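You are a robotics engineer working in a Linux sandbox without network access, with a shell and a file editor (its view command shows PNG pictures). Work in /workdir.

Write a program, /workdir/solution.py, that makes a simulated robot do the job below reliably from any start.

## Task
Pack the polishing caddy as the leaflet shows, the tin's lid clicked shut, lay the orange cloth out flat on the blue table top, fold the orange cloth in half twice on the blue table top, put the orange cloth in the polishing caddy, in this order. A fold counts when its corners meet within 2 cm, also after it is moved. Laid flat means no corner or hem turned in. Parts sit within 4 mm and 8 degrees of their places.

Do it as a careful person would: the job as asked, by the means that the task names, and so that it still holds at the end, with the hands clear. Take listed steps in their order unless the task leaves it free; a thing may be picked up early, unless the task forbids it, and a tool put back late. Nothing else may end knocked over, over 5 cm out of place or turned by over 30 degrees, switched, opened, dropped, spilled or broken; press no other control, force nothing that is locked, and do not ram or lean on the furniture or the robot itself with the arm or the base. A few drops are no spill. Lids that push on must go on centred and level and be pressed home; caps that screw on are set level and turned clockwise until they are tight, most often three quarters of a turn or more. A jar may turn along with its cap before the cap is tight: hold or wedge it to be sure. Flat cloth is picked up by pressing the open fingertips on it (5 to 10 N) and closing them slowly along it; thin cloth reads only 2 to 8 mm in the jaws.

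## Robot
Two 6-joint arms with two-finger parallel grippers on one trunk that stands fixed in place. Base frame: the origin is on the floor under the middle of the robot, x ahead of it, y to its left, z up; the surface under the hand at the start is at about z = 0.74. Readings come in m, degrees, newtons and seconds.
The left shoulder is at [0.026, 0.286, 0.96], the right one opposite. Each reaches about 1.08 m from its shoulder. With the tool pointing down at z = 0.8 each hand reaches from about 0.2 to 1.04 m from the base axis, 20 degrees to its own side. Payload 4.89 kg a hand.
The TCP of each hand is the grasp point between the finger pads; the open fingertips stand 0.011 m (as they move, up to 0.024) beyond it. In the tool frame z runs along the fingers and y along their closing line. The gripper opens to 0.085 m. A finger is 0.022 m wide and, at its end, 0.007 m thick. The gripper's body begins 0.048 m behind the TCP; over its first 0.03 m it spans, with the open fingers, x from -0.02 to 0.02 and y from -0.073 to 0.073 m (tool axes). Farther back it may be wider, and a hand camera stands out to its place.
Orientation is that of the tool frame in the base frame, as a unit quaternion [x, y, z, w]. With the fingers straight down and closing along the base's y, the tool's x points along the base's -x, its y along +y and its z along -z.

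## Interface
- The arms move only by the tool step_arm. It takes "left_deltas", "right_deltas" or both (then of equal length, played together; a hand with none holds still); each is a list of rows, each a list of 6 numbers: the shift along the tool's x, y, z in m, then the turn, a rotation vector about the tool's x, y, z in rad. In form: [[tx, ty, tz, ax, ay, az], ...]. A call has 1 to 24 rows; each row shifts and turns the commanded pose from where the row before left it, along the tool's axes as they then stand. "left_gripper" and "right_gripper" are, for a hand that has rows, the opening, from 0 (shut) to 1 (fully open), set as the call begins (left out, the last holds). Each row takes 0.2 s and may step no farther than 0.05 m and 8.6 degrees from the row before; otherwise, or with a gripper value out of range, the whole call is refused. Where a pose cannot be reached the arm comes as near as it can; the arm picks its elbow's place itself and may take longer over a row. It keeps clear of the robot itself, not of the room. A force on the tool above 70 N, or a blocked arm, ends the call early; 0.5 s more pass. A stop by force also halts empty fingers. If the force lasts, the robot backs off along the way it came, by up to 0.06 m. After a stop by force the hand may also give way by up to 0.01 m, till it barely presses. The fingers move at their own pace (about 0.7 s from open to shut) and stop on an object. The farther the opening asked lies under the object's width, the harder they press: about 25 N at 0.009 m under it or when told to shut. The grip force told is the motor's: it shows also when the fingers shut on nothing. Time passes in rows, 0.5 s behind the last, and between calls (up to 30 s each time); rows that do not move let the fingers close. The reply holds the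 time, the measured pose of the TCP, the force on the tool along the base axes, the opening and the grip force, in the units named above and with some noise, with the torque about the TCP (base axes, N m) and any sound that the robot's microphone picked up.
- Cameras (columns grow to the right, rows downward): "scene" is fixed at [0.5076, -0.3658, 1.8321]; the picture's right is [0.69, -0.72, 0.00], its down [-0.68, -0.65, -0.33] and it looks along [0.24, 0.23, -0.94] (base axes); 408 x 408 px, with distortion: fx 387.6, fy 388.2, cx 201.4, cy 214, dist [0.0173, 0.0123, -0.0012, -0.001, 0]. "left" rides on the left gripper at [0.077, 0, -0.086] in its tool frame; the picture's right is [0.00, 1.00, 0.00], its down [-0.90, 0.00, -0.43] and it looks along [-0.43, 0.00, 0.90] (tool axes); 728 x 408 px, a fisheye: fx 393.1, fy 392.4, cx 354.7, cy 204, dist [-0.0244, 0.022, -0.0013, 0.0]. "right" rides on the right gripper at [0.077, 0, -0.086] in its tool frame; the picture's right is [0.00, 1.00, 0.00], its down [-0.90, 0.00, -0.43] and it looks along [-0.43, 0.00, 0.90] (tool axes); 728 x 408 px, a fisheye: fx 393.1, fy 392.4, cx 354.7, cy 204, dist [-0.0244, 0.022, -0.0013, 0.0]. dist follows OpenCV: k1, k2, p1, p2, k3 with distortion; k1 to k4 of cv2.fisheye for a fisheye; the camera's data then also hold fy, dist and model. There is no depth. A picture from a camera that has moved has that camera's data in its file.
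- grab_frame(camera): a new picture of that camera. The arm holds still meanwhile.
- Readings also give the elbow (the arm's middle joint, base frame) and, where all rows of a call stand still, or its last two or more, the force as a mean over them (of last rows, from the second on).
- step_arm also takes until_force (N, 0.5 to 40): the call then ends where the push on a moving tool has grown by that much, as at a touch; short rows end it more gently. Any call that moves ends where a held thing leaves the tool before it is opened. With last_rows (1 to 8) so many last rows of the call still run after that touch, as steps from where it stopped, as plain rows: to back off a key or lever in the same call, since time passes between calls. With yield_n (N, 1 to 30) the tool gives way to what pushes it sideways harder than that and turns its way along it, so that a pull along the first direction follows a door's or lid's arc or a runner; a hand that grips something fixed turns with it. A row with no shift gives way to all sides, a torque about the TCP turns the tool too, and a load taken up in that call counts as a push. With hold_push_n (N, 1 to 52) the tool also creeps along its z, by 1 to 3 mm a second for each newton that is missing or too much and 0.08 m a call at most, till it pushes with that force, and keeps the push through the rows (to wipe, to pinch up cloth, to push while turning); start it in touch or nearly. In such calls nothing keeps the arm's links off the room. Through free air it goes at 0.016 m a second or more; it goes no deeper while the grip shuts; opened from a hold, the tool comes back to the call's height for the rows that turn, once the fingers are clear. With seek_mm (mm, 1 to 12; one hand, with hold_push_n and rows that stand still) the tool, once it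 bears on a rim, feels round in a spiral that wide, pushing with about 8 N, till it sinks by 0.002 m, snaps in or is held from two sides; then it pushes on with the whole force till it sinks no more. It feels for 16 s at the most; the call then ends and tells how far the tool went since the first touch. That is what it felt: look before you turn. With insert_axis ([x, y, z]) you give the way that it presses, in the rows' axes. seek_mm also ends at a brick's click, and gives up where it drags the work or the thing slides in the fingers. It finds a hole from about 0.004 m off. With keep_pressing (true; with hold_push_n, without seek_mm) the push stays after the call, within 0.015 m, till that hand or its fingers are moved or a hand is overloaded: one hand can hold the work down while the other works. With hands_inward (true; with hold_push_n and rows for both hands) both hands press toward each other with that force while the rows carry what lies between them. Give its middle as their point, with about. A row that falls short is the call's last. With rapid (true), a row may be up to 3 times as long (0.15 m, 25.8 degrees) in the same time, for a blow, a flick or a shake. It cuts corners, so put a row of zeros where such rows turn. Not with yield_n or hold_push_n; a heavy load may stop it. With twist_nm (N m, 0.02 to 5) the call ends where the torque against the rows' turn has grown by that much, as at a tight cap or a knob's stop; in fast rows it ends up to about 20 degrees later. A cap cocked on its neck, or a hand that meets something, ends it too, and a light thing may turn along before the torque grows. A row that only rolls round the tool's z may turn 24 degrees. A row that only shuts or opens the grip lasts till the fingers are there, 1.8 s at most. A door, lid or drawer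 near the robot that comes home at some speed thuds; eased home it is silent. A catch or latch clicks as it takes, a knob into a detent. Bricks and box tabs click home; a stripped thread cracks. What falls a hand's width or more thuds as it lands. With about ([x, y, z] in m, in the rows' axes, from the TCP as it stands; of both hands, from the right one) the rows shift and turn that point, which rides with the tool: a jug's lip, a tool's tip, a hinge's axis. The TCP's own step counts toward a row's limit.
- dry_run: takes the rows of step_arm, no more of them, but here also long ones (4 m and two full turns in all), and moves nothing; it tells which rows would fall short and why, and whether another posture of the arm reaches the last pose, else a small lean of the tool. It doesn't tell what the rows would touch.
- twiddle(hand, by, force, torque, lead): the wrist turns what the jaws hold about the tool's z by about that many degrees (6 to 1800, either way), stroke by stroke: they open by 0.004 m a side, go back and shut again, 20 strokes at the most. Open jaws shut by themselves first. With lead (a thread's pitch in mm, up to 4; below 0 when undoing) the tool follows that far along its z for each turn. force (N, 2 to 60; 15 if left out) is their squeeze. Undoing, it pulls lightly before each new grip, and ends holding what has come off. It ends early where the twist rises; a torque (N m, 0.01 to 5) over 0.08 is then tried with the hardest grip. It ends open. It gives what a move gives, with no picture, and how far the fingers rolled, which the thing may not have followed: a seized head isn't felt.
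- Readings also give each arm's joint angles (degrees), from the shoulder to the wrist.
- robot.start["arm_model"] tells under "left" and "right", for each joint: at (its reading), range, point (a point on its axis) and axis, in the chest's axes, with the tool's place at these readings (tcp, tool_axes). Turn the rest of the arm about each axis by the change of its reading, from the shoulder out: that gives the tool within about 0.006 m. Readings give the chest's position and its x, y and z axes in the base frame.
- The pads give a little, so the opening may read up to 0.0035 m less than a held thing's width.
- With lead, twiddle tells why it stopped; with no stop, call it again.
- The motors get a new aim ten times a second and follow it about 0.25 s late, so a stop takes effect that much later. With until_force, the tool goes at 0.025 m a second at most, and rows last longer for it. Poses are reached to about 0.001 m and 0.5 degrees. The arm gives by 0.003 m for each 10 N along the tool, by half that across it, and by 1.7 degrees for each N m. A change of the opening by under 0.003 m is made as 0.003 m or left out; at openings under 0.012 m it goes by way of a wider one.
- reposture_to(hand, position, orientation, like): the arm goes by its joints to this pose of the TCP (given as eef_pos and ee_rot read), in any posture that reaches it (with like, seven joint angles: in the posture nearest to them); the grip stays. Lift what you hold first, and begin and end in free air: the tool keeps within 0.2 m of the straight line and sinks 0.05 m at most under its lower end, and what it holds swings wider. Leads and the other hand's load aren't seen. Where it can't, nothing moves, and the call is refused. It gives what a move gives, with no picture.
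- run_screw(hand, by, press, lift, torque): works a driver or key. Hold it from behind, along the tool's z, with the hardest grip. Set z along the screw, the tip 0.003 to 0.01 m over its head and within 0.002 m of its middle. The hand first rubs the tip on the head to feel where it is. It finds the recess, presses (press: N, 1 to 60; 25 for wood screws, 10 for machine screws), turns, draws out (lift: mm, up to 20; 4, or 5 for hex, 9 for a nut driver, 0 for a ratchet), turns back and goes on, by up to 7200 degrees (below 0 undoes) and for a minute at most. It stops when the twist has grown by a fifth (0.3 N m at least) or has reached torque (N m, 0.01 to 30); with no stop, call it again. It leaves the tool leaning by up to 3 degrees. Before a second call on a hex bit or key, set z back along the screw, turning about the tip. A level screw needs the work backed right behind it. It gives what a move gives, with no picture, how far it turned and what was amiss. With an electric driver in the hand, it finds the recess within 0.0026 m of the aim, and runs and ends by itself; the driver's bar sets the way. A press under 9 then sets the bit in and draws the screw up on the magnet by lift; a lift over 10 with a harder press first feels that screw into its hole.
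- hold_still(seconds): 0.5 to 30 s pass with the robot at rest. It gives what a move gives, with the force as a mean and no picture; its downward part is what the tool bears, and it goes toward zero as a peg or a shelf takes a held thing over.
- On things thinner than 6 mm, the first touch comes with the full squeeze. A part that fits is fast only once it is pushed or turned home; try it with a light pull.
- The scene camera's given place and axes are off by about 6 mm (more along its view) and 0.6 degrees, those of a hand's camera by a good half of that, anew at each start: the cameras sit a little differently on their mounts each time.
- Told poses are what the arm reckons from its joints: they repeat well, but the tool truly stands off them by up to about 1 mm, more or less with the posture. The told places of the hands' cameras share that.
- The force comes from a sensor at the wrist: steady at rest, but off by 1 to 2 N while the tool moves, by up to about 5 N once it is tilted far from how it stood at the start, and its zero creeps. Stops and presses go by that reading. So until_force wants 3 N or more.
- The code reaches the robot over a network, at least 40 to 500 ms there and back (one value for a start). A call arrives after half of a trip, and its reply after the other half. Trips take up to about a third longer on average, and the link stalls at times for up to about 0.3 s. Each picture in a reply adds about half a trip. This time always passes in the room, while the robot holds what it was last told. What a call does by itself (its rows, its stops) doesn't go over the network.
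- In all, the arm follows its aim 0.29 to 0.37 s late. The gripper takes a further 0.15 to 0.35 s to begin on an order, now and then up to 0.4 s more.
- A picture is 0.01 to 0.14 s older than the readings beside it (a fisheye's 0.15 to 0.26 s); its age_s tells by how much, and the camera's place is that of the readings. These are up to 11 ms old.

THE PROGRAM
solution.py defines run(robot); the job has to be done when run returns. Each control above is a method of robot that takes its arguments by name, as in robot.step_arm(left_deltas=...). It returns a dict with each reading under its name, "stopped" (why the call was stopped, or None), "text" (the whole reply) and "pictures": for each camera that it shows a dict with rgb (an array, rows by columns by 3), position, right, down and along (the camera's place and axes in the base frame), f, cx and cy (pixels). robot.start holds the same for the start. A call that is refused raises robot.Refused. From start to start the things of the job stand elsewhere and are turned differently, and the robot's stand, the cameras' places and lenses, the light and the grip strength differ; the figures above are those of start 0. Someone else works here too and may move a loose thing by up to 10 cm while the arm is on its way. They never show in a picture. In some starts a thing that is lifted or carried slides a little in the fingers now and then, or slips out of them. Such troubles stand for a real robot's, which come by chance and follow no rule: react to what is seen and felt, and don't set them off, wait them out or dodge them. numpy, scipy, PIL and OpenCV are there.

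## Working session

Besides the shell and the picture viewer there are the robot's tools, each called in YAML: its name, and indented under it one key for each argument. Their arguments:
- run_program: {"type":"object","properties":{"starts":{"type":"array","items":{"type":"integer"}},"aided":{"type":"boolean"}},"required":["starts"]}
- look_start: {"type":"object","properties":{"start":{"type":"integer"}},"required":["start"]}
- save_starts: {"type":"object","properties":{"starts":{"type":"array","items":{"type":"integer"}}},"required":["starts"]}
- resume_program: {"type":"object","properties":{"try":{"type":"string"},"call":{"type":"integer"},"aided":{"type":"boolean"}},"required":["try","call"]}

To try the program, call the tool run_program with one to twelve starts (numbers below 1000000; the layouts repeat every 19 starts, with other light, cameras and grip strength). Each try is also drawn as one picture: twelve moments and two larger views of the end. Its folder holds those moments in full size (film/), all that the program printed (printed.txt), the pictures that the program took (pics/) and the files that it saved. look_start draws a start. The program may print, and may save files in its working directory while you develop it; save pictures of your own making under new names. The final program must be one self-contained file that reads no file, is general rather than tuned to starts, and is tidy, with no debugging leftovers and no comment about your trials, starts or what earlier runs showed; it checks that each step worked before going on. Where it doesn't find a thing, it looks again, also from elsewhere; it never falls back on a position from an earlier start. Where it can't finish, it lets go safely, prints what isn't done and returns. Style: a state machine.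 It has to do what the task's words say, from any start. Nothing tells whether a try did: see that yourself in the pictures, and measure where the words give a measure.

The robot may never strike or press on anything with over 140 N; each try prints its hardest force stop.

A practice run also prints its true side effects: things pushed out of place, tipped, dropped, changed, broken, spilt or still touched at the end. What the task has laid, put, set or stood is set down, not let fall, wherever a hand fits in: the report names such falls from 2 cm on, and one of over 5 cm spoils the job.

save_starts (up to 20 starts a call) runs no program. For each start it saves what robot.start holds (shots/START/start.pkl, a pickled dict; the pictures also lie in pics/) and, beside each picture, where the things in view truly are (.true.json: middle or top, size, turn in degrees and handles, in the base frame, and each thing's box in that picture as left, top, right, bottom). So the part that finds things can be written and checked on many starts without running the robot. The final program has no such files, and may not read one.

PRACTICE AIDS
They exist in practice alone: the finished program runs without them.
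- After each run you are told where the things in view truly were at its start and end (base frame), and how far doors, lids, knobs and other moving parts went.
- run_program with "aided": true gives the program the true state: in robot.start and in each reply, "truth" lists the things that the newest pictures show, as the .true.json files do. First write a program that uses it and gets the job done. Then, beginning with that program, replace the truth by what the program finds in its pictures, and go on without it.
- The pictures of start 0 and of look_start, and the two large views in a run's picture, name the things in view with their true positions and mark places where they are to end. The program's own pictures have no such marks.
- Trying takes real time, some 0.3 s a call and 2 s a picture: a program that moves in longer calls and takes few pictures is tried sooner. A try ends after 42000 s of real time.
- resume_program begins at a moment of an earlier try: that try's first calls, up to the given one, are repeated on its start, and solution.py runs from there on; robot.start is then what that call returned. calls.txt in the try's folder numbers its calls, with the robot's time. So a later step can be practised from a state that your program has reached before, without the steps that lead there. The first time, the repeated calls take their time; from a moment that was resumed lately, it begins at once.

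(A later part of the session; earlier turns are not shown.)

```bash
cd /workdir && cat src/pack.py src/vision.py
```

```text
# ---------------------------------------------------------------- the things

# width, height: of the part; grip: height of the fingertips over its foot; well: where it goes along the row
Part = namedtuple("Part", "width height grip well")
PARTS = {"wax tin": Part(0.054, 0.034, 0.020, -0.070),         # in the leaflet's order
         "wax tin lid": Part(0.056, 0.013, 0.002, -0.070),
         "polish bottle": Part(0.038, 0.096, 0.034, -0.010),
         "tire shine bottle": Part(0.032, 0.086, 0.029, 0.041),
         "glass cleaner bottle": Part(0.026, 0.076, 0.028, 0.0865)}
TIN, LID = list(PARTS)[:2]
WELL_ROW, TRAY = 0.1055, -0.035   # the caddy's own y of its wells and of its tray's middle
FLOOR, BLOCK, RIM = TABLE + 0.004, TABLE + 0.020, TABLE + 0.030
CLOTH = 0.312                     # length of the cloth's sides


def on_caddy(caddy, points):
    """From the caddy's own x and y, and a height, to the base frame. caddy is [x, y, yaw]."""
    return np.asarray(points, float) @ turn(caddy[2]).T + flat(caddy)


def seat(caddy, name):
    return on_caddy(caddy, [PARTS[name].well, WELL_ROW, FLOOR + (0.0235 if name == LID else 0.0)])


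def support(caddy, point):
    """The height at which a thing would stand at this point."""
    x, y, _ = flat(point - caddy) @ turn(caddy[2])
    return TABLE if abs(x) > 0.11 or abs(y) > 0.14 else FLOOR if y < 0.07 else BLOCK


def outline(corners, gap=0.012):
    return np.vstack([np.linspace(a, b, int(norm(b - a) / gap) + 2) for a, b in zip(corners, np.roll(corners, -1, 0))])


def rectangle(x0, x1, y0, y1, z):
    return np.array([[x0, y0, z], [x1, y0, z], [x1, y1, z], [x0, y1, z]])


def as_posts(points, radius):
    return np.insert(np.reshape(points, (-1, 3)), 2, radius, axis=1)


# ---------------------------------------------------------------- pictures

# hue from, hue to, least and most saturation, least and most value
COLOURS = {"table": (198, 230, 0.11, 0.46, 0.27, 1), "cloth": (16, 47, 0.24, 1, 0.3, 1),
           "yellow": (41, 68, 0.11, 1, 0.25, 1), "gold": (28, 72, 0.09, 1, 0.15, 1),
           "red": (-18, 13, 0.42, 1, 0.08, 1), "purple": (248, 295, 0.38, 1, 0.08, 1), "teal": (165, 197, 0.42, 1, 0.08, 1),
           "white": (0, 360, 0, 0.12, 0.6, 1), "pale": (0, 360, 0, 0.14, 0.3, 1),
           "dark": (0, 360, 0, 0.6, 0, 0.27), "grey": (0, 360, 0, 0.2, 0, 0.48)}


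def remap(image, pixels):
    pixels = np.asarray(pixels, np.float32)
    return cv2.remap(image, pixels[..., 0], pixels[..., 1], cv2.INTER_LINEAR)


def blur(image, width):
    return cv2.GaussianBlur(image, (0, 0), width)


def grow(mask, by):
    """Widens a mask by so many cells, or narrows it for a negative number."""
    disc = cv2.getStructuringElement(cv2.MORPH_ELLIPSE, (2 * abs(by) + 1,) * 2)
    return (cv2.dilate if by > 0 else cv2.erode)(mask.astype(np.uint8), disc) > 0


def blobs(mask, least=1):
    """The connected parts of a mask, largest first."""
    _, labels, stats, _ = cv2.connectedComponentsWithStats(mask.astype(np.uint8))
    order = 1 + np.argsort(-stats[1:, cv2.CC_STAT_AREA])
    return [labels == k for k in order[:6] if stats[k, cv2.CC_STAT_AREA] >= least]


def filled(shape, pixels):
    """The mask of the convex hull of some pixels."""
    hull = cv2.convexHull(np.round(pixels).astype(np.int32))
    return cv2.fillConvexPoly(np.zeros(shape[:2], np.uint8), hull, 1) > 0


def cells(mask):
    return np.argwhere(mask)[:, ::-1]


def ground(x0, x1, y0, y1, size, z=TABLE):
    """A level grid of points; x runs along its rows."""
    x, y = np.meshgrid(np.arange(x0, x1, size), np.arange(y0, y1, size))
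    return np.stack([x, y, np.full_like(x, z)], -1)


def spots(grid, places):
    """The points of a grid at these columns and rows."""
    return grid[0, 0] + np.pad(places, ((0, 0), (0, 1))) * (grid[0, 1, 0] - grid[0, 0, 0])


class View:
    """A picture from a hand's fisheye camera: maps between the base frame and its pixels."""

    def __init__(self, picture, mount):
        self.picture, self.rgb = picture, np.asarray(picture["rgb"], np.float32) / 255
        self.focal, self.centre = np.array([picture["f"], picture["fy"]]), np.array([picture["cx"], picture["cy"]])
        self.hsv, self.masks = cv2.cvtColor(blur(self.rgb, 0.6), cv2.COLOR_RGB2HSV), {}
        self.remount(mount)
        self.clear = np.pad(np.ones(np.subtract(self.rgb.shape[:2], 4), bool), 2)

    def hide(self, points):
        """Marks what lies behind these points as out of sight."""
        self.clear = self.clear & ~grow(filled(self.rgb.shape, self.pixels(points)), 4)

    def hide_colour(self, colour):
        self.clear = self.clear & ~grow(grow(self.mask(colour) > 0, -1), 4)

    def hide_fingers(self, pose, opening):
        half, tip = opening / 2, tip_reach(opening)
        pad = box_points([-0.012, 0.012], [half - 0.001, half + 0.010], [tip + 0.001, tip - 0.038])
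        knuckle = np.vstack([box_points([-0.012, 0.015], [half + 0.002, half + 0.018], [tip - 0.016]),
                             box_points([-0.02, 0.021], [half - 0.004, half + 0.029], [tip - 0.040]),
                             box_points([-0.02, 0.021], [0.004, half / 2 + 0.05], [tip - 0.08])])
        for piece, side in product((pad, knuckle), ([1, 1, 1], [1, -1, 1])):
            self.hide(placed(piece * side, pose))

    def remount(self, mount):
        """Places the camera: mount is its shift and turn from where it is said to be, in its own axes."""
        told = Rotation.from_matrix(np.column_stack([self.picture[k] for k in ("right", "down", "along")])).as_matrix()
        self.origin = self.picture["position"] + told @ mount[:3]
        self.axes = told @ spin(mount[3:])

    def bend(self, angle):
        return angle * np.polyval([*self.picture["dist"][3::-1], 1.0], angle ** 2)

    def pixels(self, points):
        p = (points - self.origin) @ self.axes
        side = np.hypot(p[..., 0], p[..., 1]) + 1e-12
        return self.centre + self.focal * p[..., :2] * (self.bend(np.minimum(np.arctan2(side, p[..., 2]), 1.5)) / side)[..., None]

    def on_plane(self, pixels, z=TABLE):
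        q = (pixels - self.centre) / self.focal
        angle = bent = norm(q)[..., None] + 1e-12
        for _ in range(6):
            angle = angle + bent - self.bend(angle)
        ray = np.concatenate([q * np.sin(angle) / bent, np.cos(angle)], -1) @ self.axes.T
        return self.origin + ray * (z - self.origin[2]) / np.minimum(ray[..., 2:], -1e-6)

    def mask(self, colour):
        """1 where the picture has this colour and 0 elsewhere; "shade" instead grows with darkness."""
        if colour not in self.masks:
            hue, saturation, value = np.moveaxis(self.hsv, -1, 0)
            if colour == "shade":
                found = -3 * np.log(value + 0.04)
            elif colour == "black":
                found = np.maximum(self.mask("dark"), self.mask("grey"))
            else:
                h0, h1, s0, s1, v0, v1 = COLOURS[colour]
                found = ((hue - h0) % 360 <= h1 - h0) & (s0 <= saturation) & (saturation <= s1 + 1e-4) & (v0 <= value) & (value <= v1 + 1e-4)
            self.masks[colour] = found.astype(np.float32)
        return self.masks[colour]

    def sample(self, image, points):
        return remap(np.asarray(image, np.float32), self.pixels(points))

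    def sees(self, points):
        return self.sample(self.clear, points) > 0.99


def survey_map(views, colour, grid):
    """For each point of the grid, the share of the views seeing it in which it has this colour; nan if unseen."""
    seen = np.array([view.sees(grid) for view in views])
    votes = np.array([view.sample(view.mask(colour), grid) for view in views])
    return np.where(seen.any(0), (seen * votes).sum(0) / np.maximum(seen.sum(0), 1), np.nan)


def scratches(view, grid):
    """The marks on the bare table top, as seen straight from above."""
    top, value = view.sample(view.mask("table"), grid) > 0.5, view.sample(view.hsv[..., 2], grid)
    top &= value > 0.65 * np.percentile(np.r_[value[top], 0.0], 70)
    bare = grow(grow(grow(top, -1), 5), -12) & grow(view.sees(grid), -8)
    tint = view.sample(np.log((view.rgb[..., 0] + 0.02) / (view.rgb[..., 2] + 0.02)), grid)
    return np.clip(blur(tint, 1.0) - blur(tint, 3.5), -0.03, 0.06) * blur(bare.astype(np.float32), 1.5)


def matches(first, second, search, half=16):
    """Patches found in both maps: their cell in each, and a weight that knows a line from a spot."""
    for row in range(half + search, first.shape[0] - half - search, 20):
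        for col in range(half + search, first.shape[1] - half - search, 20):
            patch = first[row - half:row + half + 1, col - half:col + half + 1]
            if (patch[4:-4, 4:-4] > 0.012).sum() < 8:
                continue
            wide = half + search
            score = cv2.matchTemplate(second[row - wide:row + wide + 1, col - wide:col + wide + 1], patch, cv2.TM_CCORR_NORMED)
            r, c = np.unravel_index(np.argmax(score), score.shape)
            if score[r, c] < 0.75 or not (0 < r < 2 * search and 0 < c < 2 * search):
                continue
            s = score[r - 1:r + 2, c - 1:c + 2].astype(float)
            mixed = (s[0, 2] + s[2, 0] - s[0, 0] - s[2, 2]) / 4
            curve = np.array([[2 * s[1, 1] - s[1, 0] - s[1, 2], mixed], [mixed, 2 * s[1, 1] - s[0, 1] - s[2, 1]]])
            sharp, ways = np.linalg.eigh(curve)
            weight = np.sqrt(np.clip(sharp / max(sharp[1], 1e-9) - 0.12, 0, 1))[:, None] * ways.T
            fine = np.linalg.solve(curve + 0.01 * np.eye(2), [(s[1, 2] - s[1, 0]) / 2, (s[2, 1] - s[0, 1]) / 2])
            yield np.array([col, row]), np.array([col + c - search, row + r - search]) + np.clip(fine, -1, 1), weight


def calibrate(views):
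    """Finds how a camera really sits on its hand, so that its pictures of the table's marks agree."""
    middle, mount = np.mean([view.origin for view in views], 0), np.zeros(6)
    grid = ground(middle[0] - 0.3, middle[0] + 0.35, middle[1] - 0.35, middle[1] + 0.35, 0.001)
    spread = np.repeat([0.003, 0.3], 3)
    for search in (14, 3):
        maps, pairs = [scratches(view, grid) for view in views], []
        for i, j in combinations(range(len(views)), 2):
            found = list(matches(maps[i], maps[j], search))
            if found:
                *places, weights = map(np.array, zip(*found))
                pairs.append((weights, [(views[k], views[k].pixels(spots(grid, p))) for k, p in zip((i, j), places)]))
        if sum(len(weights) for weights, _ in pairs) < 25:
            break

        def misfit(scaled):
            for view in views:
                view.remount(scaled * spread)
            gaps = [weights @ (a.on_plane(p) - b.on_plane(q))[:, :2, None] for weights, ((a, p), (b, q)) in pairs]
            return np.r_[np.concatenate(gaps).ravel() / 0.0005, 0.5 * scaled]

        mount = spread * least_squares(misfit, mount / spread, loss="soft_l1" if search > 3 else "cauchy").x
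        misfit(mount / spread)
    return mount


# ---------------------------------------------------------------- fitting shapes to pictures

Piece = namedtuple("Piece", "points colour solid")      # a convex piece of a thing, in the thing's own axes
Fit = namedtuple("Fit", "origin frame share count")     # share: of the outline in sight, what the pictures bear out


def turned_piece(profile, colour, solid=True, middle=(0.0, 0.0, 0.0)):
    """A round piece, from (radius, height) pairs."""
    ring = np.array([toward(a) for a in range(0, 360, 10)])
    return Piece(np.vstack([ring * r + Z * z + middle for r, z in profile]), colour, solid)


def contours(view, pieces, origin, frame):
    """For each piece, points on its outline that no later or like piece hides, with the way the outline runs there."""
    eye = (view.origin - origin) @ frame
    ahead = unit(np.vstack([piece.points for piece in pieces]).mean(0) - eye)
    across = np.linalg.svd(ahead[None])[2][1:]
    across[1] = np.cross(ahead, across[0])
    drawn = lambda p: (p - eye) @ across.T / np.maximum((p - eye) @ ahead, 0.01)[:, None]
    rims = [piece.points[cv2.convexHull(drawn(piece.points).astype(np.float32), returnPoints=False).ravel()] for piece in pieces]
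    for i, (piece, rim) in enumerate(zip(pieces, rims)):
        runs = np.roll(rim, -1, 0) - rim
        ends = np.cumsum(norm(runs))
        marks = np.arange(0.001, ends[-1], max(0.002, ends[-1] / 150))
        k = np.searchsorted(ends, marks)
        points, ways = rim[k] + runs[k] * (1 - (ends[k] - marks) / norm(runs[k]))[:, None], runs[k] / norm(runs[k])[:, None]
        keep = np.ones(len(points), bool)
        for j, (other, hull) in enumerate(zip(pieces, map(drawn, rims))):
            if piece.solid and other.solid and (j > i or j < i and other.colour == piece.colour):
                inward = (np.roll(hull, -1, 0) - hull)[:, ::-1] * [-1, 1]
                keep &= ((drawn(points)[:, None] - hull) * inward / norm(inward)[:, None]).sum(-1).min(1) < -0.004
        if piece.colour and keep.any():
            yield piece.colour, points[keep], ways[keep]


def edges(view, colour, pixels, normals, span):
    """How far along each outward normal the colour ends, and whether it clearly does."""
    steps = np.arange(-span - 2, span + 2.1, 0.5)
    line = pixels[:, None] + normals[:, None] * steps[:, None]
    rgb, inside = remap(view.rgb, line), remap(view.mask(colour), line)
    steep, ending = norm(rgb[:, 6:-2] - rgb[:, 2:-6]), np.clip(inside[:, :-8] - inside[:, 8:], 0, 1)
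    steps, rows = steps[4:-4], np.arange(len(pixels))
    best = np.argmax(np.sqrt(steep) * ending * np.exp(-0.5 * (steps / span) ** 2), 1)
    weights = (steep / (steep[rows, best, None] + 1e-6)) ** 4 * (abs(steps - steps[best, None]) <= 1.5) + 1e-9
    hidden = remap(view.clear.astype(np.float32), line[:, len(line[0]) // 2 + np.array([-4, 4])]).min(1) < 0.99
    return weights @ steps / weights.sum(1), (ending[rows, best] > 0.45) & ~hidden, ~hidden


def fit(views, pieces, origin, frame, loose, spans=(10, 5, 3, 2)):
    """Moves a shape till its outlines lie on edges in the pictures.

    loose tells how far it may be off along (m) and about (degrees) its own x, y and z.
    """
    free, loose = np.flatnonzero(loose), np.array(loose, float)
    guess, good, seen = np.zeros(len(free)), 0, 0

    def moved(scaled):
        change = np.zeros(6)
        change[free] = scaled * loose[free]
        return origin + frame @ change[:3], frame @ spin(change[3:])

    def misfit(scaled):
        o, f = moved(scaled)
        return np.concatenate([((view.pixels(o + p @ f.T) - aim) * n).sum(1) for view, p, aim, n in found] + [scaled])

    for span in spans:
        (o, f), found, seen = moved(guess), [], 0
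        for view in views:
            for colour, points, ways in contours(view, pieces, o, f):
                pixels = view.pixels(o + points @ f.T)
                along = view.pixels(o + (points + 1e-4 * ways) @ f.T) - pixels
                normals = along[:, ::-1] * [1, -1] / (norm(along)[:, None] + 1e-12)
                offsets, clear, in_sight = edges(view, colour, pixels, normals, span)
                found.append((view, points[clear], (pixels + normals * offsets[:, None])[clear], normals[clear]))
                seen += in_sight.sum()
        if sum(len(f[1]) for f in found) < 10:
            return Fit(o, f, 0.0, 0)
        result = least_squares(misfit, guess, loss="cauchy", f_scale=max(0.7, span / 4), xtol=1e-3, ftol=1e-4)
        guess, good = result.x, int((abs(result.fun[:-len(free)]) < 1.3).sum())
    return Fit(*moved(guess), good / max(seen, 1), good)
```

```bash
cd /workdir && cat src/finders.py
```

```text
# ---------------------------------------------------------------- finding things

def bottle(colour, radius, shoulder, neck_radius, neck, top):
    return [turned_piece([(radius, 0.001), (radius, shoulder), (neck_radius, neck)], colour),
            turned_piece([(0.009, neck), (0.009, top)], "pale")]


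WAX = turned_piece([(0.0236, 0.0335)], "gold", False)
SHAPES = dict(zip(PARTS, (
    [turned_piece([(0.0272, 0.002), (0.0272, 0.016)], "gold"), turned_piece([(0.0275, 0.016), (0.0275, 0.033)], None), WAX],
    [turned_piece([(0.0277, 0.0), (0.0277, 0.012), (0.0265, 0.013)], "gold")],
    bottle("red", 0.019, 0.0685, 0.009, 0.081, 0.0945),
    bottle("purple", 0.0158, 0.0585, 0.0085, 0.0715, 0.0845),
    bottle("teal", 0.013, 0.049, 0.0065, 0.0612, 0.0745))))
TWIN = {TIN: LID, LID: TIN}       # these two look alike from above
NOTHING = Fit(np.zeros(3), np.eye(3), 0.0, 0)
Cloth = namedtuple("Cloth", "corners area whole")       # corners run anticlockwise; whole: none of it is out of sight


def body(name, place):
    return place.origin + np.vstack([piece.points for piece in SHAPES[name]]) @ place.frame.T


def upright(place):
    return place.frame[2, 2] > 0.98


def sure(found, share=0.6):
    return found.share > share and found.count >= 15


def find_edge(views):
    """The x of the table's front edge, from cameras that stand over the table."""
    grid, votes = ground(0.2, 0.7, -0.5, 0.5, 0.002), 0
    xs = grid[0, :, 0]
    for view in views:
        top = view.sample(view.mask("table"), grid) > 0.5
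        floor = view.sees(grid) & ~grow(top, 1)
        votes += (np.roll(top, -3, 1) & np.roll(floor, 3, 1)).sum(0) * (xs < view.origin[0] - 0.02)
    if votes.max() < 100:
        raise Trouble("the table's edge is not in sight")
    near = (votes > votes.max() / 2) & (abs(xs - xs[votes.argmax()]) < 0.012)
    return np.average(xs[near], weights=votes[near])


def find_leaflet(views, edge):
    """Posts that stand for the leaflet, which leans back from its lower edge."""
    grid = ground(edge + 0.2, edge + 0.74, -0.58, 0.45, 0.005)
    paper = blobs(grow(grow(grow(survey_map(views, "white", grid) > 0.6, -1), 3), -2), 200)
    if not paper:
        return np.zeros((0, 4))
    corners = spots(grid, cv2.approxPolyDP(cv2.convexHull(cells(paper[0]).astype(np.float32)), 2.0, True)[:, 0])
    a, b = max(zip(corners, np.roll(corners, -1, 0)), key=lambda side: side[0][1] - side[1][1])
    half = max(0.42 - norm(a - b) / 2, 0.21)
    sheet = [outline(rectangle(near, 0.19 - near, -half, half, z), 0.03) for near, z in ((0.0, 0.06), (0.03, 0.15), (0.06, 0.265))]
    return as_posts(np.vstack(sheet) @ turn(heading(a - b) - 90).T + (a + b) / 2, 0.01)


def fit_caddy(views, guess, packed, loose=0.004, spans=(8, 4, 2, 2)):
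    boxes = [Piece(box_points([-0.11, 0.11], ys, [0.0, top - TABLE]), "shade", True)
             for ys, top in (([-0.1405, 0.0705], RIM), ([0.0705, 0.1405], BLOCK))]
    wells = [turned_piece([(part.width / 2 + 0.001, BLOCK - TABLE)], "shade", False, (part.well, WELL_ROW, 0.0))
             for name, part in PARTS.items() if name != LID and name not in packed]
    return fit(views, boxes + wells, at(guess, TABLE), turn(guess[2]), [loose, loose, 0, 0, 0, loose * 400], spans)


def find_caddy(views, edge, packed, known=None):
    """Looks for a dark oblong on the table; its wells, or how it stood before, tell which end is which."""
    size, best = 0.006, (0, None)
    grid, around = ground(edge - 0.1, edge + 0.75, -0.9, 0.35, size, TABLE + 0.015), ground(-0.18, 0.181, -0.18, 0.181, size)
    dark = np.nan_to_num(survey_map(views, "black", grid) - survey_map(views, "table", grid)) * (grid[..., 0] > edge)
    for yaw in range(0, 180, 4):
        outside = (abs(around @ turn(yaw))[..., :2] - [0.11, 0.14]).max(-1)
        score = cv2.filter2D(dark, -1, np.where(outside < 0, 1.0, -1.0 * (outside < 0.025)), borderType=cv2.BORDER_CONSTANT)
        if score.max() > best[0]:
            best = score.max(), at(grid.reshape(-1, 3)[score.argmax()], yaw)
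    if best[1] is None:
        return NOTHING
    guess = best[1]
    yaws = [guess[2], guess[2] - 180] if known is None else [known[2] + wrap(guess[2] - known[2], 180)]
    return max((fit_caddy(views, at(guess, yaw), packed, 0.008, (16, 8, 4, 2, 2)) for yaw in yaws), key=lambda found: found.count)


def sightings(views, name, edge):
    """Patches of the part's colour and about its size, as points at its height; the best seen come first."""
    part, found = PARTS[name], []
    colour = "yellow" if name in TWIN else SHAPES[name][0].colour
    for view in views:
        for blob in blobs(grow(grow(grow(view.mask(colour) * view.clear > 0, -1), 5), -4), 120):
            points = view.on_plane(cells(blob)[::3], TABLE + min(part.height * 0.9, 0.035))
            middle = points.mean(0)
            area = blob.sum() * (norm(middle - view.origin) / view.focal[0]) ** 2
            if 0.3 < area / part.width ** 2 < 4 and edge < middle[0] < edge + 0.78 and abs(middle[1]) < 0.8:
                found.append((view, points))
    return sorted(found, key=lambda seen: norm(seen[1].mean(0) - seen[0].origin))


def refit(views, name, place, spans=(10, 5, 3, 2)):
    """Fits a part that should still be about where it was."""
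    loose = [0.006, 0.006, 0, 0, 0, 0] if place.frame[2, 2] > 0.999 else [0.004, 0.004, 0.006, 8, 5, 0]
    return fit(views, SHAPES[name], place.origin, place.frame, loose, spans)


def guesses(view, points, name, caddy, standing):
    """How a part may stand, or else lean or lie, given a patch of its colour."""
    part, pixels, floor = PARTS[name], view.pixels(points), support(caddy, points.mean(0))
    foot = at(view.on_plane(pixels, points[0, 2] + floor - TABLE).mean(0), floor)
    if standing:
        return [Fit(foot, np.eye(3), 0, 0)]
    points = view.on_plane(pixels, floor + part.width / 2)
    long = np.linalg.svd(points - points.mean(0), full_matrices=False)[2][0]
    return [Fit(points.mean(0) - way * part.height * 0.42, np.column_stack([Z, np.cross(way, Z), way]), 0, 0)
            for way in (long, -long) if name not in TWIN] + [Fit(foot + Z * 0.004, spin([3, 3, 0]), 0, 0)]


def find_part(views, name, edge, caddy, known):
    """Looks for a part by its colour and shape. known holds where the parts were last seen."""
    seen, best, twin = sightings(views, name, edge), NOTHING, TWIN.get(name)
    for standing, (view, points) in product((True, False), seen[:10]):
        if twin in known and norm(flat(points.mean(0) - known[twin].origin)) < 0.035:
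            continue
        witnesses = [other for other, patch in seen if norm(patch.mean(0) - points.mean(0)) < 0.05][:3]
        attempt = lambda shape, guess: refit(witnesses, shape, refit([view], shape, guess, (16, 8, 4)), (5, 3, 2))
        for guess in guesses(view, points, name, caddy, standing):
            found = attempt(name, guess)
            if not (standing and twin and attempt(twin, guess).count > found.count):
                best = max(best, found, key=lambda f: f.share * min(f.count, 40))
        if sure(best, 0.72):
            break
    return best


def find_cloth(views, middle, aside=0.34):
    """The largest four-sided figure inside the outline of the cloth that lies around middle."""
    size = 0.0015
    grid = ground(middle[0] - 0.34, middle[0] + 0.34, middle[1] - aside, middle[1] + aside, size, TABLE + 0.003)
    share = survey_map(views, "cloth", grid)
    found = blobs(grow(grow(share > 0.5, -1), 1), 3000)
    if not found:
        return None
    rim = max(cv2.findContours(found[0].astype(np.uint8), cv2.RETR_EXTERNAL, cv2.CHAIN_APPROX_NONE)[0], key=len)
    hull = cv2.approxPolyDP(cv2.convexHull(rim), 0.7, True)[:, 0].astype(np.float32)
    best = max(combinations(hull, 4), key=lambda four: cv2.contourArea(np.array(four)), default=None)
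    whole = not (grow(found[0], 3) & np.pad(np.isnan(share[1:-1, 1:-1]), 1, constant_values=True)).any()
    return best and Cloth(spots(grid, best), cv2.contourArea(rim) * size ** 2, whole)
```

```bash
cd /workdir && cat src/scene.py
```

```text
# ---------------------------------------------------------------- what is where

class Scene:
    """What is known of the things on the table."""

    def __init__(self):
        self.edge = self.caddy = self.cloth = None
        self.leaflet = np.zeros((0, 4))
        self.parts, self.packed = {}, []

    def loose(self):
        return [name for name in PARTS if name not in self.packed]

    def place_caddy(self, found):
        self.caddy = at(found.origin, heading(found.frame[:, 0]))
        self.parts.update({name: Fit(seat(self.caddy, name), np.eye(3), 0, 0) for name in self.packed})

    def update_caddy(self, views):
        """Takes the caddy's place from these pictures. False if they do not show it."""
        for view, name in product(views, self.packed):
            view.hide(body(name, self.parts[name]))
        found = NOTHING if self.caddy is None else fit_caddy(views, self.caddy, self.packed)
        if not sure(found, 0.66):
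            found = find_caddy(views, self.edge, self.packed, self.caddy)
        if sure(found):
            self.place_caddy(found)
        return sure(found)

    def update_part(self, views, name):
        """Takes a loose part's place from these pictures. False if they do not show it."""
        found = refit(views, name, self.parts[name]) if name in self.parts else NOTHING
        if not sure(found, 0.72):
            found = find_part(views, name, self.edge, self.caddy, self.parts)
        if sure(found):
            self.parts[name] = found
        return sure(found)

    def tray_rim(self):
        return outline(on_caddy(self.caddy, rectangle(-0.1075, 0.1075, -0.138, 0.0685, RIM)), 0.006)

    def in_tray(self, points, slack):
        offsets = (points - on_caddy(self.caddy, [0, TRAY, 0])) @ turn(self.caddy[2])
        return (abs(offsets[..., :2]) < np.add([0.105, 0.101], slack)).all()

    def posts(self, *but):
        """Everything that the hands keep clear of, but for the things named."""
        rows = [self.leaflet]
        for name, place in self.parts.items():
            if name not in but:
                radius, axis = PARTS[name].width / 2, place.frame[:, 2]
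                line = np.linspace(place.origin, place.origin + axis * PARTS[name].height, 5)
                rows.append(as_posts(line + Z * radius * norm(axis[:2]), radius))
        if "caddy" not in but:
            block = outline(on_caddy(self.caddy, rectangle(-0.105, 0.105, 0.075, 0.135, BLOCK - 0.002)))
            rows += [as_posts(self.tray_rim(), 0.002), as_posts(block, 0.005)]
        if "cloth" not in but:
            rows.append(as_posts(outline(self.cloth.corners + Z * 0.003), 0.003))
        return np.vstack(rows)

    def bare_spots(self, name, room):
        """Places on the table with this much room around them, those on the part's way to its well first."""
        posts, cloth, found = self.posts(name), self.cloth.corners[:, :2].astype(np.float32), []
        for spot in box_points(self.edge + np.arange(0.06, 0.37, 0.03), np.arange(-0.45, 0.46, 0.03), [TABLE]):
            gap = clearance(spot[None], posts)
            if gap > room and cv2.pointPolygonTest(cloth, tuple(spot[:2]), False) < 0 and support(self.caddy, spot) == TABLE:
                way = norm(spot - self.parts[name].origin) + norm(spot - seat(self.caddy, name))
                found.append((way + 0.01 / min(gap - room + 0.02, 0.06), spot))
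        return [spot for _, spot in sorted(found, key=lambda pair: pair[0])]


# ---------------------------------------------------------------- looking and getting about

OTHER = {"left": "right", "right": "left"}
PARK = {"left": pose_at([0.42, 0.58, 1.0]), "right": pose_at([0.50, -0.45, 1.0])}
CRUISE = TABLE + 0.19             # a hand at this height passes over everything but the leaflet


def overlook(point, height, yaw, lean=0):
    """The pose at which a hand's camera, this far from a point of the table, has it in the middle of its free view."""
    pose = leaning(at(point, TABLE), yaw, lean)
    return shifted(pose, -axes(pose) @ [0.077 - 0.34 * height, 0, height - 0.086])


class Worker:
    """What all the steps share."""

    def __init__(self, robot):
        self.robot, self.arms, self.scene = robot, Arms(robot), Scene()
        self.mounts = {}

    def look(self, hand, hide=True):
        self.arms.rest()
        view = View(self.robot.grab_frame(camera=hand)["pictures"][hand], self.mounts.get(hand, np.zeros(6)))
        if hide:
            view.hide_fingers(self.arms.measured(hand), self.arms.width(hand))
        return view

    def gap(self, hand, pose, hull, posts):
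        """Room between the posts and the hand with its wrist, and between the table and the wrist."""
        wrist = self.arms.reach[hand].wrist_points(pose)
        near = posts[norm(posts[:, :2] - pose[:2]) < 0.5]
        over_table = np.maximum(wrist[:, 2] - TABLE, self.scene.edge - wrist[:, 0])
        return min(clearance(np.vstack([placed(hull, pose), wrist]), near), over_table.min())

    def margin(self, waypoints, opening, *but):
        """The least room or spare reach on the way through these waypoints."""
        hull, posts = hand_points(opening), self.scene.posts("cloth", *but)
        return min(min(self.arms.reach[h].spare(pose), self.gap(h, pose, hull, posts)) for w in waypoints for h, pose in w.items())

    def hop(self, goals, grip=FULL):
        """Takes empty hands up, across and down to new poses."""
        arms = self.arms
        above = lambda poses: {h: arms.reach[h].nearest(raised(pose, CRUISE)) for h, pose in poses.items()}
        low = {h: arms.aim[h] for h in goals if arms.aim[h][2] < CRUISE - 0.005}
        if low:
            arms.go(above(low))
        arms.go(above(goals), grip=grip)
        if any(pose[2] < CRUISE for pose in goals.values()):
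            arms.go(goals, step=0.025)

    def park(self, *hands):
        away = [h for h in hands if norm(self.arms.aim[h] - PARK[h]) > 0.01]
        if away:
            self.hop({h: PARK[h] for h in away})

    def view_cloth(self, middle, height, yaw):
        """Finds the cloth with the left hand's camera, from more sides if some of it is out of sight."""
        views = []
        self.park("right")
        for rise, twist in ((0.0, 0), (0.04, 0), (0.04, 60), (0.08, -60)):
            self.hop({"left": overlook(middle, min(height + rise, 0.5), yaw + twist)})
            views.append(self.look("left"))
            cloth = find_cloth(views, middle)
            if cloth and cloth.whole:
                self.scene.cloth = cloth
                return cloth
            if cloth:
                middle = cloth.corners.mean(0)
        raise Trouble("the cloth is not in sight")
```

```bash
cd /workdir && cat src/packing.py
```

```text
# ---------------------------------------------------------------- packing
# A grip is [x, y, z, lean]: where the part's foot is in tool axes, and at what lean of the hand it stands upright.

Plan = namedtuple("Plan", "cost hand pick put next")
YAWS = range(-195, 226, 15)
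TOUR = ((0.54, 0.0, 1.02, 0), (0.62, -0.07, 1.04, 80), (0.72, 0.0, 1.07, 0), (0.62, 0.07, 1.04, -80), (0.54, 0.0, 0.93, 0))
NUDGES = ((0, 0), (0, 0), (1.8, 0), (-1.8, 0), (0, 1.6), (0, -1.6), (3.5, 0), (-3.5, 0))       # mm


def grasp(name, place, yaw, lean):
    """The pose at which the pads close on the part's axis, with the fingertips clear of what it rests on."""
    part, axis = PARTS[name], place.frame[:, 2]
    corner, cosine = 0.011 * abs(np.sin(np.radians(lean))), np.cos(np.radians(lean))
    if axis[2] > 0.7:
        pad = min(0.018, (part.height - part.grip) / 2)
        along = part.grip + corner + pad * cosine
    else:
        pad, along = min(0.018, (part.width / 2 - 0.002 - corner) / cosine), part.height * 0.45
    return leaning(place.origin + axis * along, yaw, lean, tip_reach(part.width) - pad)


def grip_of(pose, place):
    x, _, z = place.frame[:, 2] @ axes(pose)
    return np.r_[(place.origin - pose[:3]) @ axes(pose), np.degrees(np.arctan2(-x, -z))]


def held_place(pose, grip):
    return Fit(placed(grip[:3], pose), axes(pose) @ axes(leaning(Z, 0, grip[3])).T, 0, 0)


def carrying(grip, foot, yaw, lean):
    pose = leaning(foot, yaw, lean)
    return shifted(pose, -axes(pose) @ grip[:3])


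class Packing(Worker):
    """The steps that put the tin, its lid and the bottles in their wells."""

    def __init__(self, robot):
        super().__init__(robot)
        self.tours = 0
        self.name = self.plan = self.grip = self.grip_error = None

    # -------- planning

    def cheapest(self, hand, poses, opening, near_yaw, foot):
        """Of some poses for holding the part at foot, the one with most room for the least turn, and what it costs."""
        but = (LID, TIN) if self.name == LID and foot[2] > BLOCK else (self.name,)
        hull, posts, reach, best = hand_points(opening), self.scene.posts(*but), self.arms.reach[hand], (np.inf, None)
        for pose in sorted(poses, key=lambda p: abs(p[3] - near_yaw)):
            cost = abs(pose[3] - near_yaw) / 90 + max(0, -pose[4]) / 10
            if cost + 0.6 < best[0] and min(reach.spare(pose), reach.spare(shifted(pose, Z * 0.11))) > 0.012:
                gap = self.gap(hand, pose, hull, posts)
                if gap > 0.002 and cost + 0.02 / min(gap, 0.03) < best[0]:
                    best = cost + 0.02 / min(gap, 0.03), pose
        return best

    def best_put(self, hand, grip, foot, near_yaw, lying=None):
        """The best pose for putting the part there: upright, or else, at the lean `lying`, with its cap toward the robot."""
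        poses = [carrying(grip, foot, yaw, grip[3] if lying is None else lying) for yaw in YAWS]
        if lying is not None:
            poses = [pose for pose in poses if held_place(pose, grip).frame[0, 2] < -0.9]
        return self.cheapest(hand, poses, PARTS[self.name].width + 0.012, near_yaw, foot)

    def picks(self, hand):
        """The best pose for taking the part, for each way of holding it."""
        place, found = self.scene.parts[self.name], []
        if upright(place):
            choices = [(lean, YAWS) for lean in (0, 10, -10, 20, -20, 30, -30)]
        else:
            ways = [heading(place.frame[:, 2]) + np.array([-360, 0, 360]) + flip for flip in (0, -180)]
            choices = product((0, 20, -20, 42, -42, 52, -52), ways)
        for lean, yaws in choices:
            poses = [grasp(self.name, place, yaw, lean) for yaw in yaws if YAWS[0] <= yaw <= YAWS[-1]]
            cost, pose = self.cheapest(hand, poses, self.opening(), 10, place.origin)
            if pose is not None:
                found.append((cost, pose, grip_of(pose, place)))
        return found

    def opening(self):
        return min(FULL, PARTS[self.name].width + 0.026)

    def best_plan(self, hand, picks, foot, next_step, most_lean=None):
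        best = Plan(np.inf, hand, None, None, next_step)
        for cost, pick, grip in picks:
            lean = lean_of(pick) if most_lean is None else grip[3]
            if cost + abs(lean) / 6 < best.cost and abs(lean) <= (most_lean or 25):
                more, put = self.best_put(hand, grip, foot, pick[3] / 2, lean if most_lean is None else None)
                best = min(best, Plan(cost + more + abs(lean) / 6, hand, pick, put, next_step), key=lambda plan: plan.cost)
        return best

    def within_reach(self, hand, spots):
        return [spot for spot in spots if self.arms.reach[hand].spare(pose_at(at(spot, CRUISE))) > 0.02]

    def make_plan(self):
        """Straight to the well if the right hand can do that; else first to a spot where the part is easier to take."""
        scene, radius = self.scene, PARTS[self.name].width / 2
        picks = {hand: self.picks(hand) for hand in HANDS}
        plan = self.best_plan("right", picks["right"], seat(scene.caddy, self.name), "insert", 31)
        if plan.cost < 20:
            return plan
        standing = upright(scene.parts[self.name])
        for lying, hand in product([False] if standing else [False, True], HANDS):
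            spots = self.within_reach(hand, scene.bare_spots(self.name, 0.1 if lying else radius + 0.02))
            for spot in (self.within_reach("right", spots) if standing else spots)[:12:2]:
                plan = self.best_plan(hand, picks[hand], spot + Z * radius * lying, "set_down", None if lying else 50)
                if plan.cost < 30:
                    return plan
        raise Trouble("no way to take the " + self.name)

    # -------- handling

    def carry(self, goal):
        """Takes the part to a pose on the lowest way that is clear."""
        arms, hand, posts, best = self.arms, self.plan.hand, self.scene.posts(self.name), (np.inf, None)
        load = body(self.name, held_place(arms.aim[hand], self.grip))[::4]
        hull = np.vstack([hand_points(arms.width(hand)), (load - arms.aim[hand][:3]) @ axes(arms.aim[hand])])
        for z, detour in product(np.arange(TABLE + 0.06, TABLE + 0.27, 0.02), (0.0, 0.1)):
            if z + detour < best[0]:
                a, b = raised(arms.aim[hand], z), raised(goal, z)
                way = [a, shifted((a + b) / 2, -X * detour), b]
                poses = [a] + [p for p, q in zip(way, way[1:]) for p in np.linspace(p, q, int(norm((q - p)[:3]) / 0.02) + 3)[1:]]
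                gap = min(self.gap(hand, pose, hull, posts) for pose in poses)
                spare = min(arms.reach[hand].spare(pose) for pose in poses)
                best = min(best, (z + detour + 100 * (max(0, 0.015 - gap) + max(0, 0.005 - spare)), way), key=lambda pair: pair[0])
        arms.go(*[{hand: pose} for pose in best[1]], step=0.04)
        if best[1][-1][2] > goal[2] + 0.001:
            arms.go({hand: goal}, step=0.018)

    def still_holding(self):
        return abs(self.arms.width(self.plan.hand) - PARTS[self.name].width) < 0.007

    def seen_grip(self, view, grip):
        pose = self.arms.measured(self.plan.hand)
        place = held_place(pose, grip)
        found = fit([view], SHAPES[self.name], place.origin, place.frame, [0.002, 0.001, 0.003, 0, 2, 0], (14, 8, 4, 2))
        if not (self.still_holding() and sure(found, 0.45)):
            raise Trouble(f"the {self.name} is not in the hand")
        view.hide(body(self.name, found))
        return grip_of(pose, found)

    def check_grip(self):
        """Sees how far the part has slid since it was taken; returns the picture."""
        view = self.look(self.plan.hand)
        self.grip = self.seen_grip(view, self.grip + self.grip_error) - self.grip_error
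        return view

    def lower(self, pose, clear):
        """Goes down to the pose, slowly from `clear` above it, till the part touches. Returns how high that was."""
        hand = self.plan.hand
        self.arms.go({hand: shifted(pose, Z * clear)}, step=0.015)
        self.arms.move({hand: shifted(pose, -Z * 0.008)}, until_force=4, step=0.003)
        return self.arms.measured(hand)[2] - pose[2]

    def let_go(self):
        hand, part = self.plan.hand, PARTS[self.name]
        self.scene.parts[self.name] = held_place(self.arms.measured(hand), self.grip)
        self.arms.stay([hand], grip=part.width + 0.012)
        self.grip = None
        self.arms.nudge([hand], Z * (part.height - part.grip + 0.04), step=0.025)

    def find_caddy_again(self):
        for height in (0.28, 0.4):
            pose = overlook(self.scene.caddy, height, 0)
            if self.grip is None:
                self.hop({"right": pose})
            else:
                self.carry(pose)
            if self.scene.update_caddy([self.look("right") if self.grip is None else self.check_grip()]):
                return
        raise Trouble("the caddy is not in sight")

    # -------- states

    def survey(self):
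        """Looks the table over from several sides; the first tour also sets up the cameras."""
        scene, views = self.scene, {h: [] for h in HANDS}
        aside = (0.0, 0.0, -0.12, 0.12)[self.tours % 4]
        self.tours += 1
        for x, y, z, yaw in TOUR:
            self.hop({h: pose_at([x - abs(aside) / 2, y + middle + aside, z], yaw) for h, middle in zip(HANDS, (0.30, -0.32))})
            for h in HANDS:
                views[h].append(self.look(h))
        self.mounts = self.mounts or {h: calibrate(views[h]) for h in HANDS}
        both = views["left"] + views["right"]
        scene.edge = scene.edge or find_edge(both)
        scene.leaflet = find_leaflet(both, scene.edge)
        scene.cloth = find_cloth(both, [scene.edge + 0.25, 0.0], 0.66) or scene.cloth
        if not (scene.cloth and scene.update_caddy(views["right"])):
            raise Trouble("the cloth or the caddy is not in sight")
        missing = [name for name in scene.loose() if not scene.update_part(both, name)]
        if missing:
            raise Trouble("not in sight: " + ", ".join(missing))
        return "fetch"

    def fetch(self):
        """Takes the next part, after a last look from just above it."""
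        arms, scene = self.arms, self.scene
        if not scene.loose():
            return "inspect_cloth"
        name = self.name = scene.loose()[0]
        _, hand, pick, _, next_step = self.plan = self.make_plan()
        self.park(OTHER[hand])
        self.hop({hand: shifted(pick, Z * 0.11)}, self.opening())
        view, before = self.look(hand), scene.parts[name]
        if not scene.update_part([view], name):
            raise Trouble(f"the {name} is gone")
        place = scene.parts[name]
        if norm(place.origin - before.origin) > 0.008 or place.frame[:, 2] @ before.frame[:, 2] < 0.99:
            return "fetch"
        yaw = pick[3] + (0 if upright(place) else wrap(heading(place.frame[:, 2]) - pick[3], 180))
        pose = grasp(name, place, yaw, lean_of(pick))
        arms.go({hand: shifted(pose, Z * (body(name, place)[:, 2].max() + 0.006 - placed(Z * TIP, pose)[2]))}, step=0.016)
        arms.go({hand: pose}, until_force=6)
        arms.stay([hand], grip=PARTS[name].width - 0.012)
        view = self.look(hand)
        grip = grip_of(arms.measured(hand), place)
        seen = self.seen_grip(view, grip * [1, 0, 1, 1])
        self.grip_error = (seen - grip) * [1, 0, 1, 1] * (norm((seen - grip)[:3]) < 0.012)
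        self.grip = seen - self.grip_error
        return next_step

    def set_down(self):
        """Puts the part on a bare spot of the table."""
        hand, put = self.plan.hand, self.plan.put
        if self.plan.next != "set_down":
            spots = self.within_reach(hand, self.scene.bare_spots(self.name, PARTS[self.name].width / 2 + 0.03))
            put = next((put for spot in spots[:30] for _, put in [self.best_put(hand, self.grip, spot, 0)] if put is not None), None)
            if put is None:
                raise Trouble("no bare spot for the " + self.name)
        target = held_place(put, self.grip)
        foot = at(target.origin, TABLE + (0 if target.frame[2, 2] > 0.7 else PARTS[self.name].width / 2))
        self.carry(shifted(put, Z * 0.04))
        before = self.grip[3]
        self.check_grip()
        lean = self.grip[3] if target.frame[2, 2] > 0.7 else lean_of(put) + self.grip[3] - before
        self.lower(carrying(self.grip, foot, put[3], lean), 0.008)
        self.let_go()
        self.scene.parts[self.name] = Fit(foot, np.eye(3) if target.frame[2, 2] > 0.7 else target.frame, 0, 0)
        return "fetch"

    def aim_at_seat(self, yaw, nudge=(0, 0)):
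        """Looks at the held part and its seat; returns the pose that brings them together, or None if the caddy has moved."""
        scene = self.scene
        before, view = seat(scene.caddy, self.name), self.check_grip()
        tin = copy(view)
        if not scene.update_caddy([view]):
            self.find_caddy_again()
            return None
        goal = seat(scene.caddy, self.name)
        if norm(goal - before) > 0.01:
            return None
        if self.name == LID:
            found = fit([tin], [WAX], seat(scene.caddy, TIN), np.eye(3), [0.001, 0.001, 0, 0, 0, 0], (5, 3, 2))
            goal = at(found.origin, goal[2]) if sure(found) else goal
        return carrying(self.grip, goal + turn(yaw) @ flat(nudge) / 1000, yaw, self.grip[3])

    def insert(self):
        """Lowers the part into its well, or the lid on to the tin; if it lands on the rim, lifts it and tries beside."""
        arms, name = self.arms, self.name
        _, pose = self.best_put("right", self.grip, seat(self.scene.caddy, name), arms.aim["right"][3] / 2)
        if pose is None:
            return "set_down"
        yaw, arms.clicked = pose[3], False
        self.carry(shifted(pose, Z * 0.045))
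        for nudge in NUDGES:
            pose = self.aim_at_seat(yaw, nudge)
            if pose is None:
                return "insert"
            high = self.lower(pose, 0.016 if name == LID else 0.021)
            if high > 0.004:
                arms.stay(["right"], 3, hold_push_n=10 if name == LID else 6, insert_axis=(-axes(pose)[2]).tolist())
                high = arms.measured("right")[2] - pose[2]
            if high < 0.005 or arms.clicked:
                self.let_go()
                return "check_seat"
            arms.nudge(["right"], Z * (0.03 - high), step=0.01)
        return "set_down"

    def seated(self, view, name):
        """Whether the part stands in its seat; False as well if the picture does not show it there."""
        goal = seat(self.scene.caddy, name)
        found = fit([view], [WAX] if name == TIN else SHAPES[name], goal, np.eye(3), [0.003, 0.003, 0, 0, 0, 0], (8, 4, 3, 2))
        return sure(found, 0.5) and norm(found.origin - goal) < 0.004

    def check_seat(self):
        scene, name = self.scene, self.name
        view = self.look("right")
        bare = copy(view)
        bare.hide(body(name, scene.parts[name]))
        if not scene.update_caddy([bare]):
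            self.find_caddy_again()
            view = self.look("right")
        if not self.seated(view, name):
            raise Trouble(f"the {name} is not in its place")
        if name == LID and not self.arms.clicked:
            return "press_lid"
        scene.packed.append(name)
        return "fetch"

    def press_lid(self):
        """Presses the middle of the lid with the shut fingertips till it clicks."""
        arms, near = self.arms, self.arms.aim["right"]
        top = seat(self.scene.caddy, LID) + Z * PARTS[LID].height
        poses = [leaning(top, near[3], lean_of(near) * share, TIP) for share in (0.0, 0.5, 1.0)]
        pose = next((p for p in poses if arms.reach["right"].spare(raised(p, near[2])) > 0.008), poses[-1])
        for force in (48, 52):
            arms.go({"right": shifted(pose, Z * 0.03)}, grip=0, step=0.02)
            arms.go({"right": shifted(pose, Z * 0.01)}, step=0.01)
            arms.move({"right": shifted(pose, -Z * 0.008)}, until_force=4, step=0.004)
            arms.stay(["right"], 6, hold_push_n=force)
            arms.nudge(["right"], Z * 0.07, step=0.02)
            if arms.clicked:
                arms.stay(["right"], grip=FULL)
                return "check_seat"
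        raise Trouble("the lid did not click")
```

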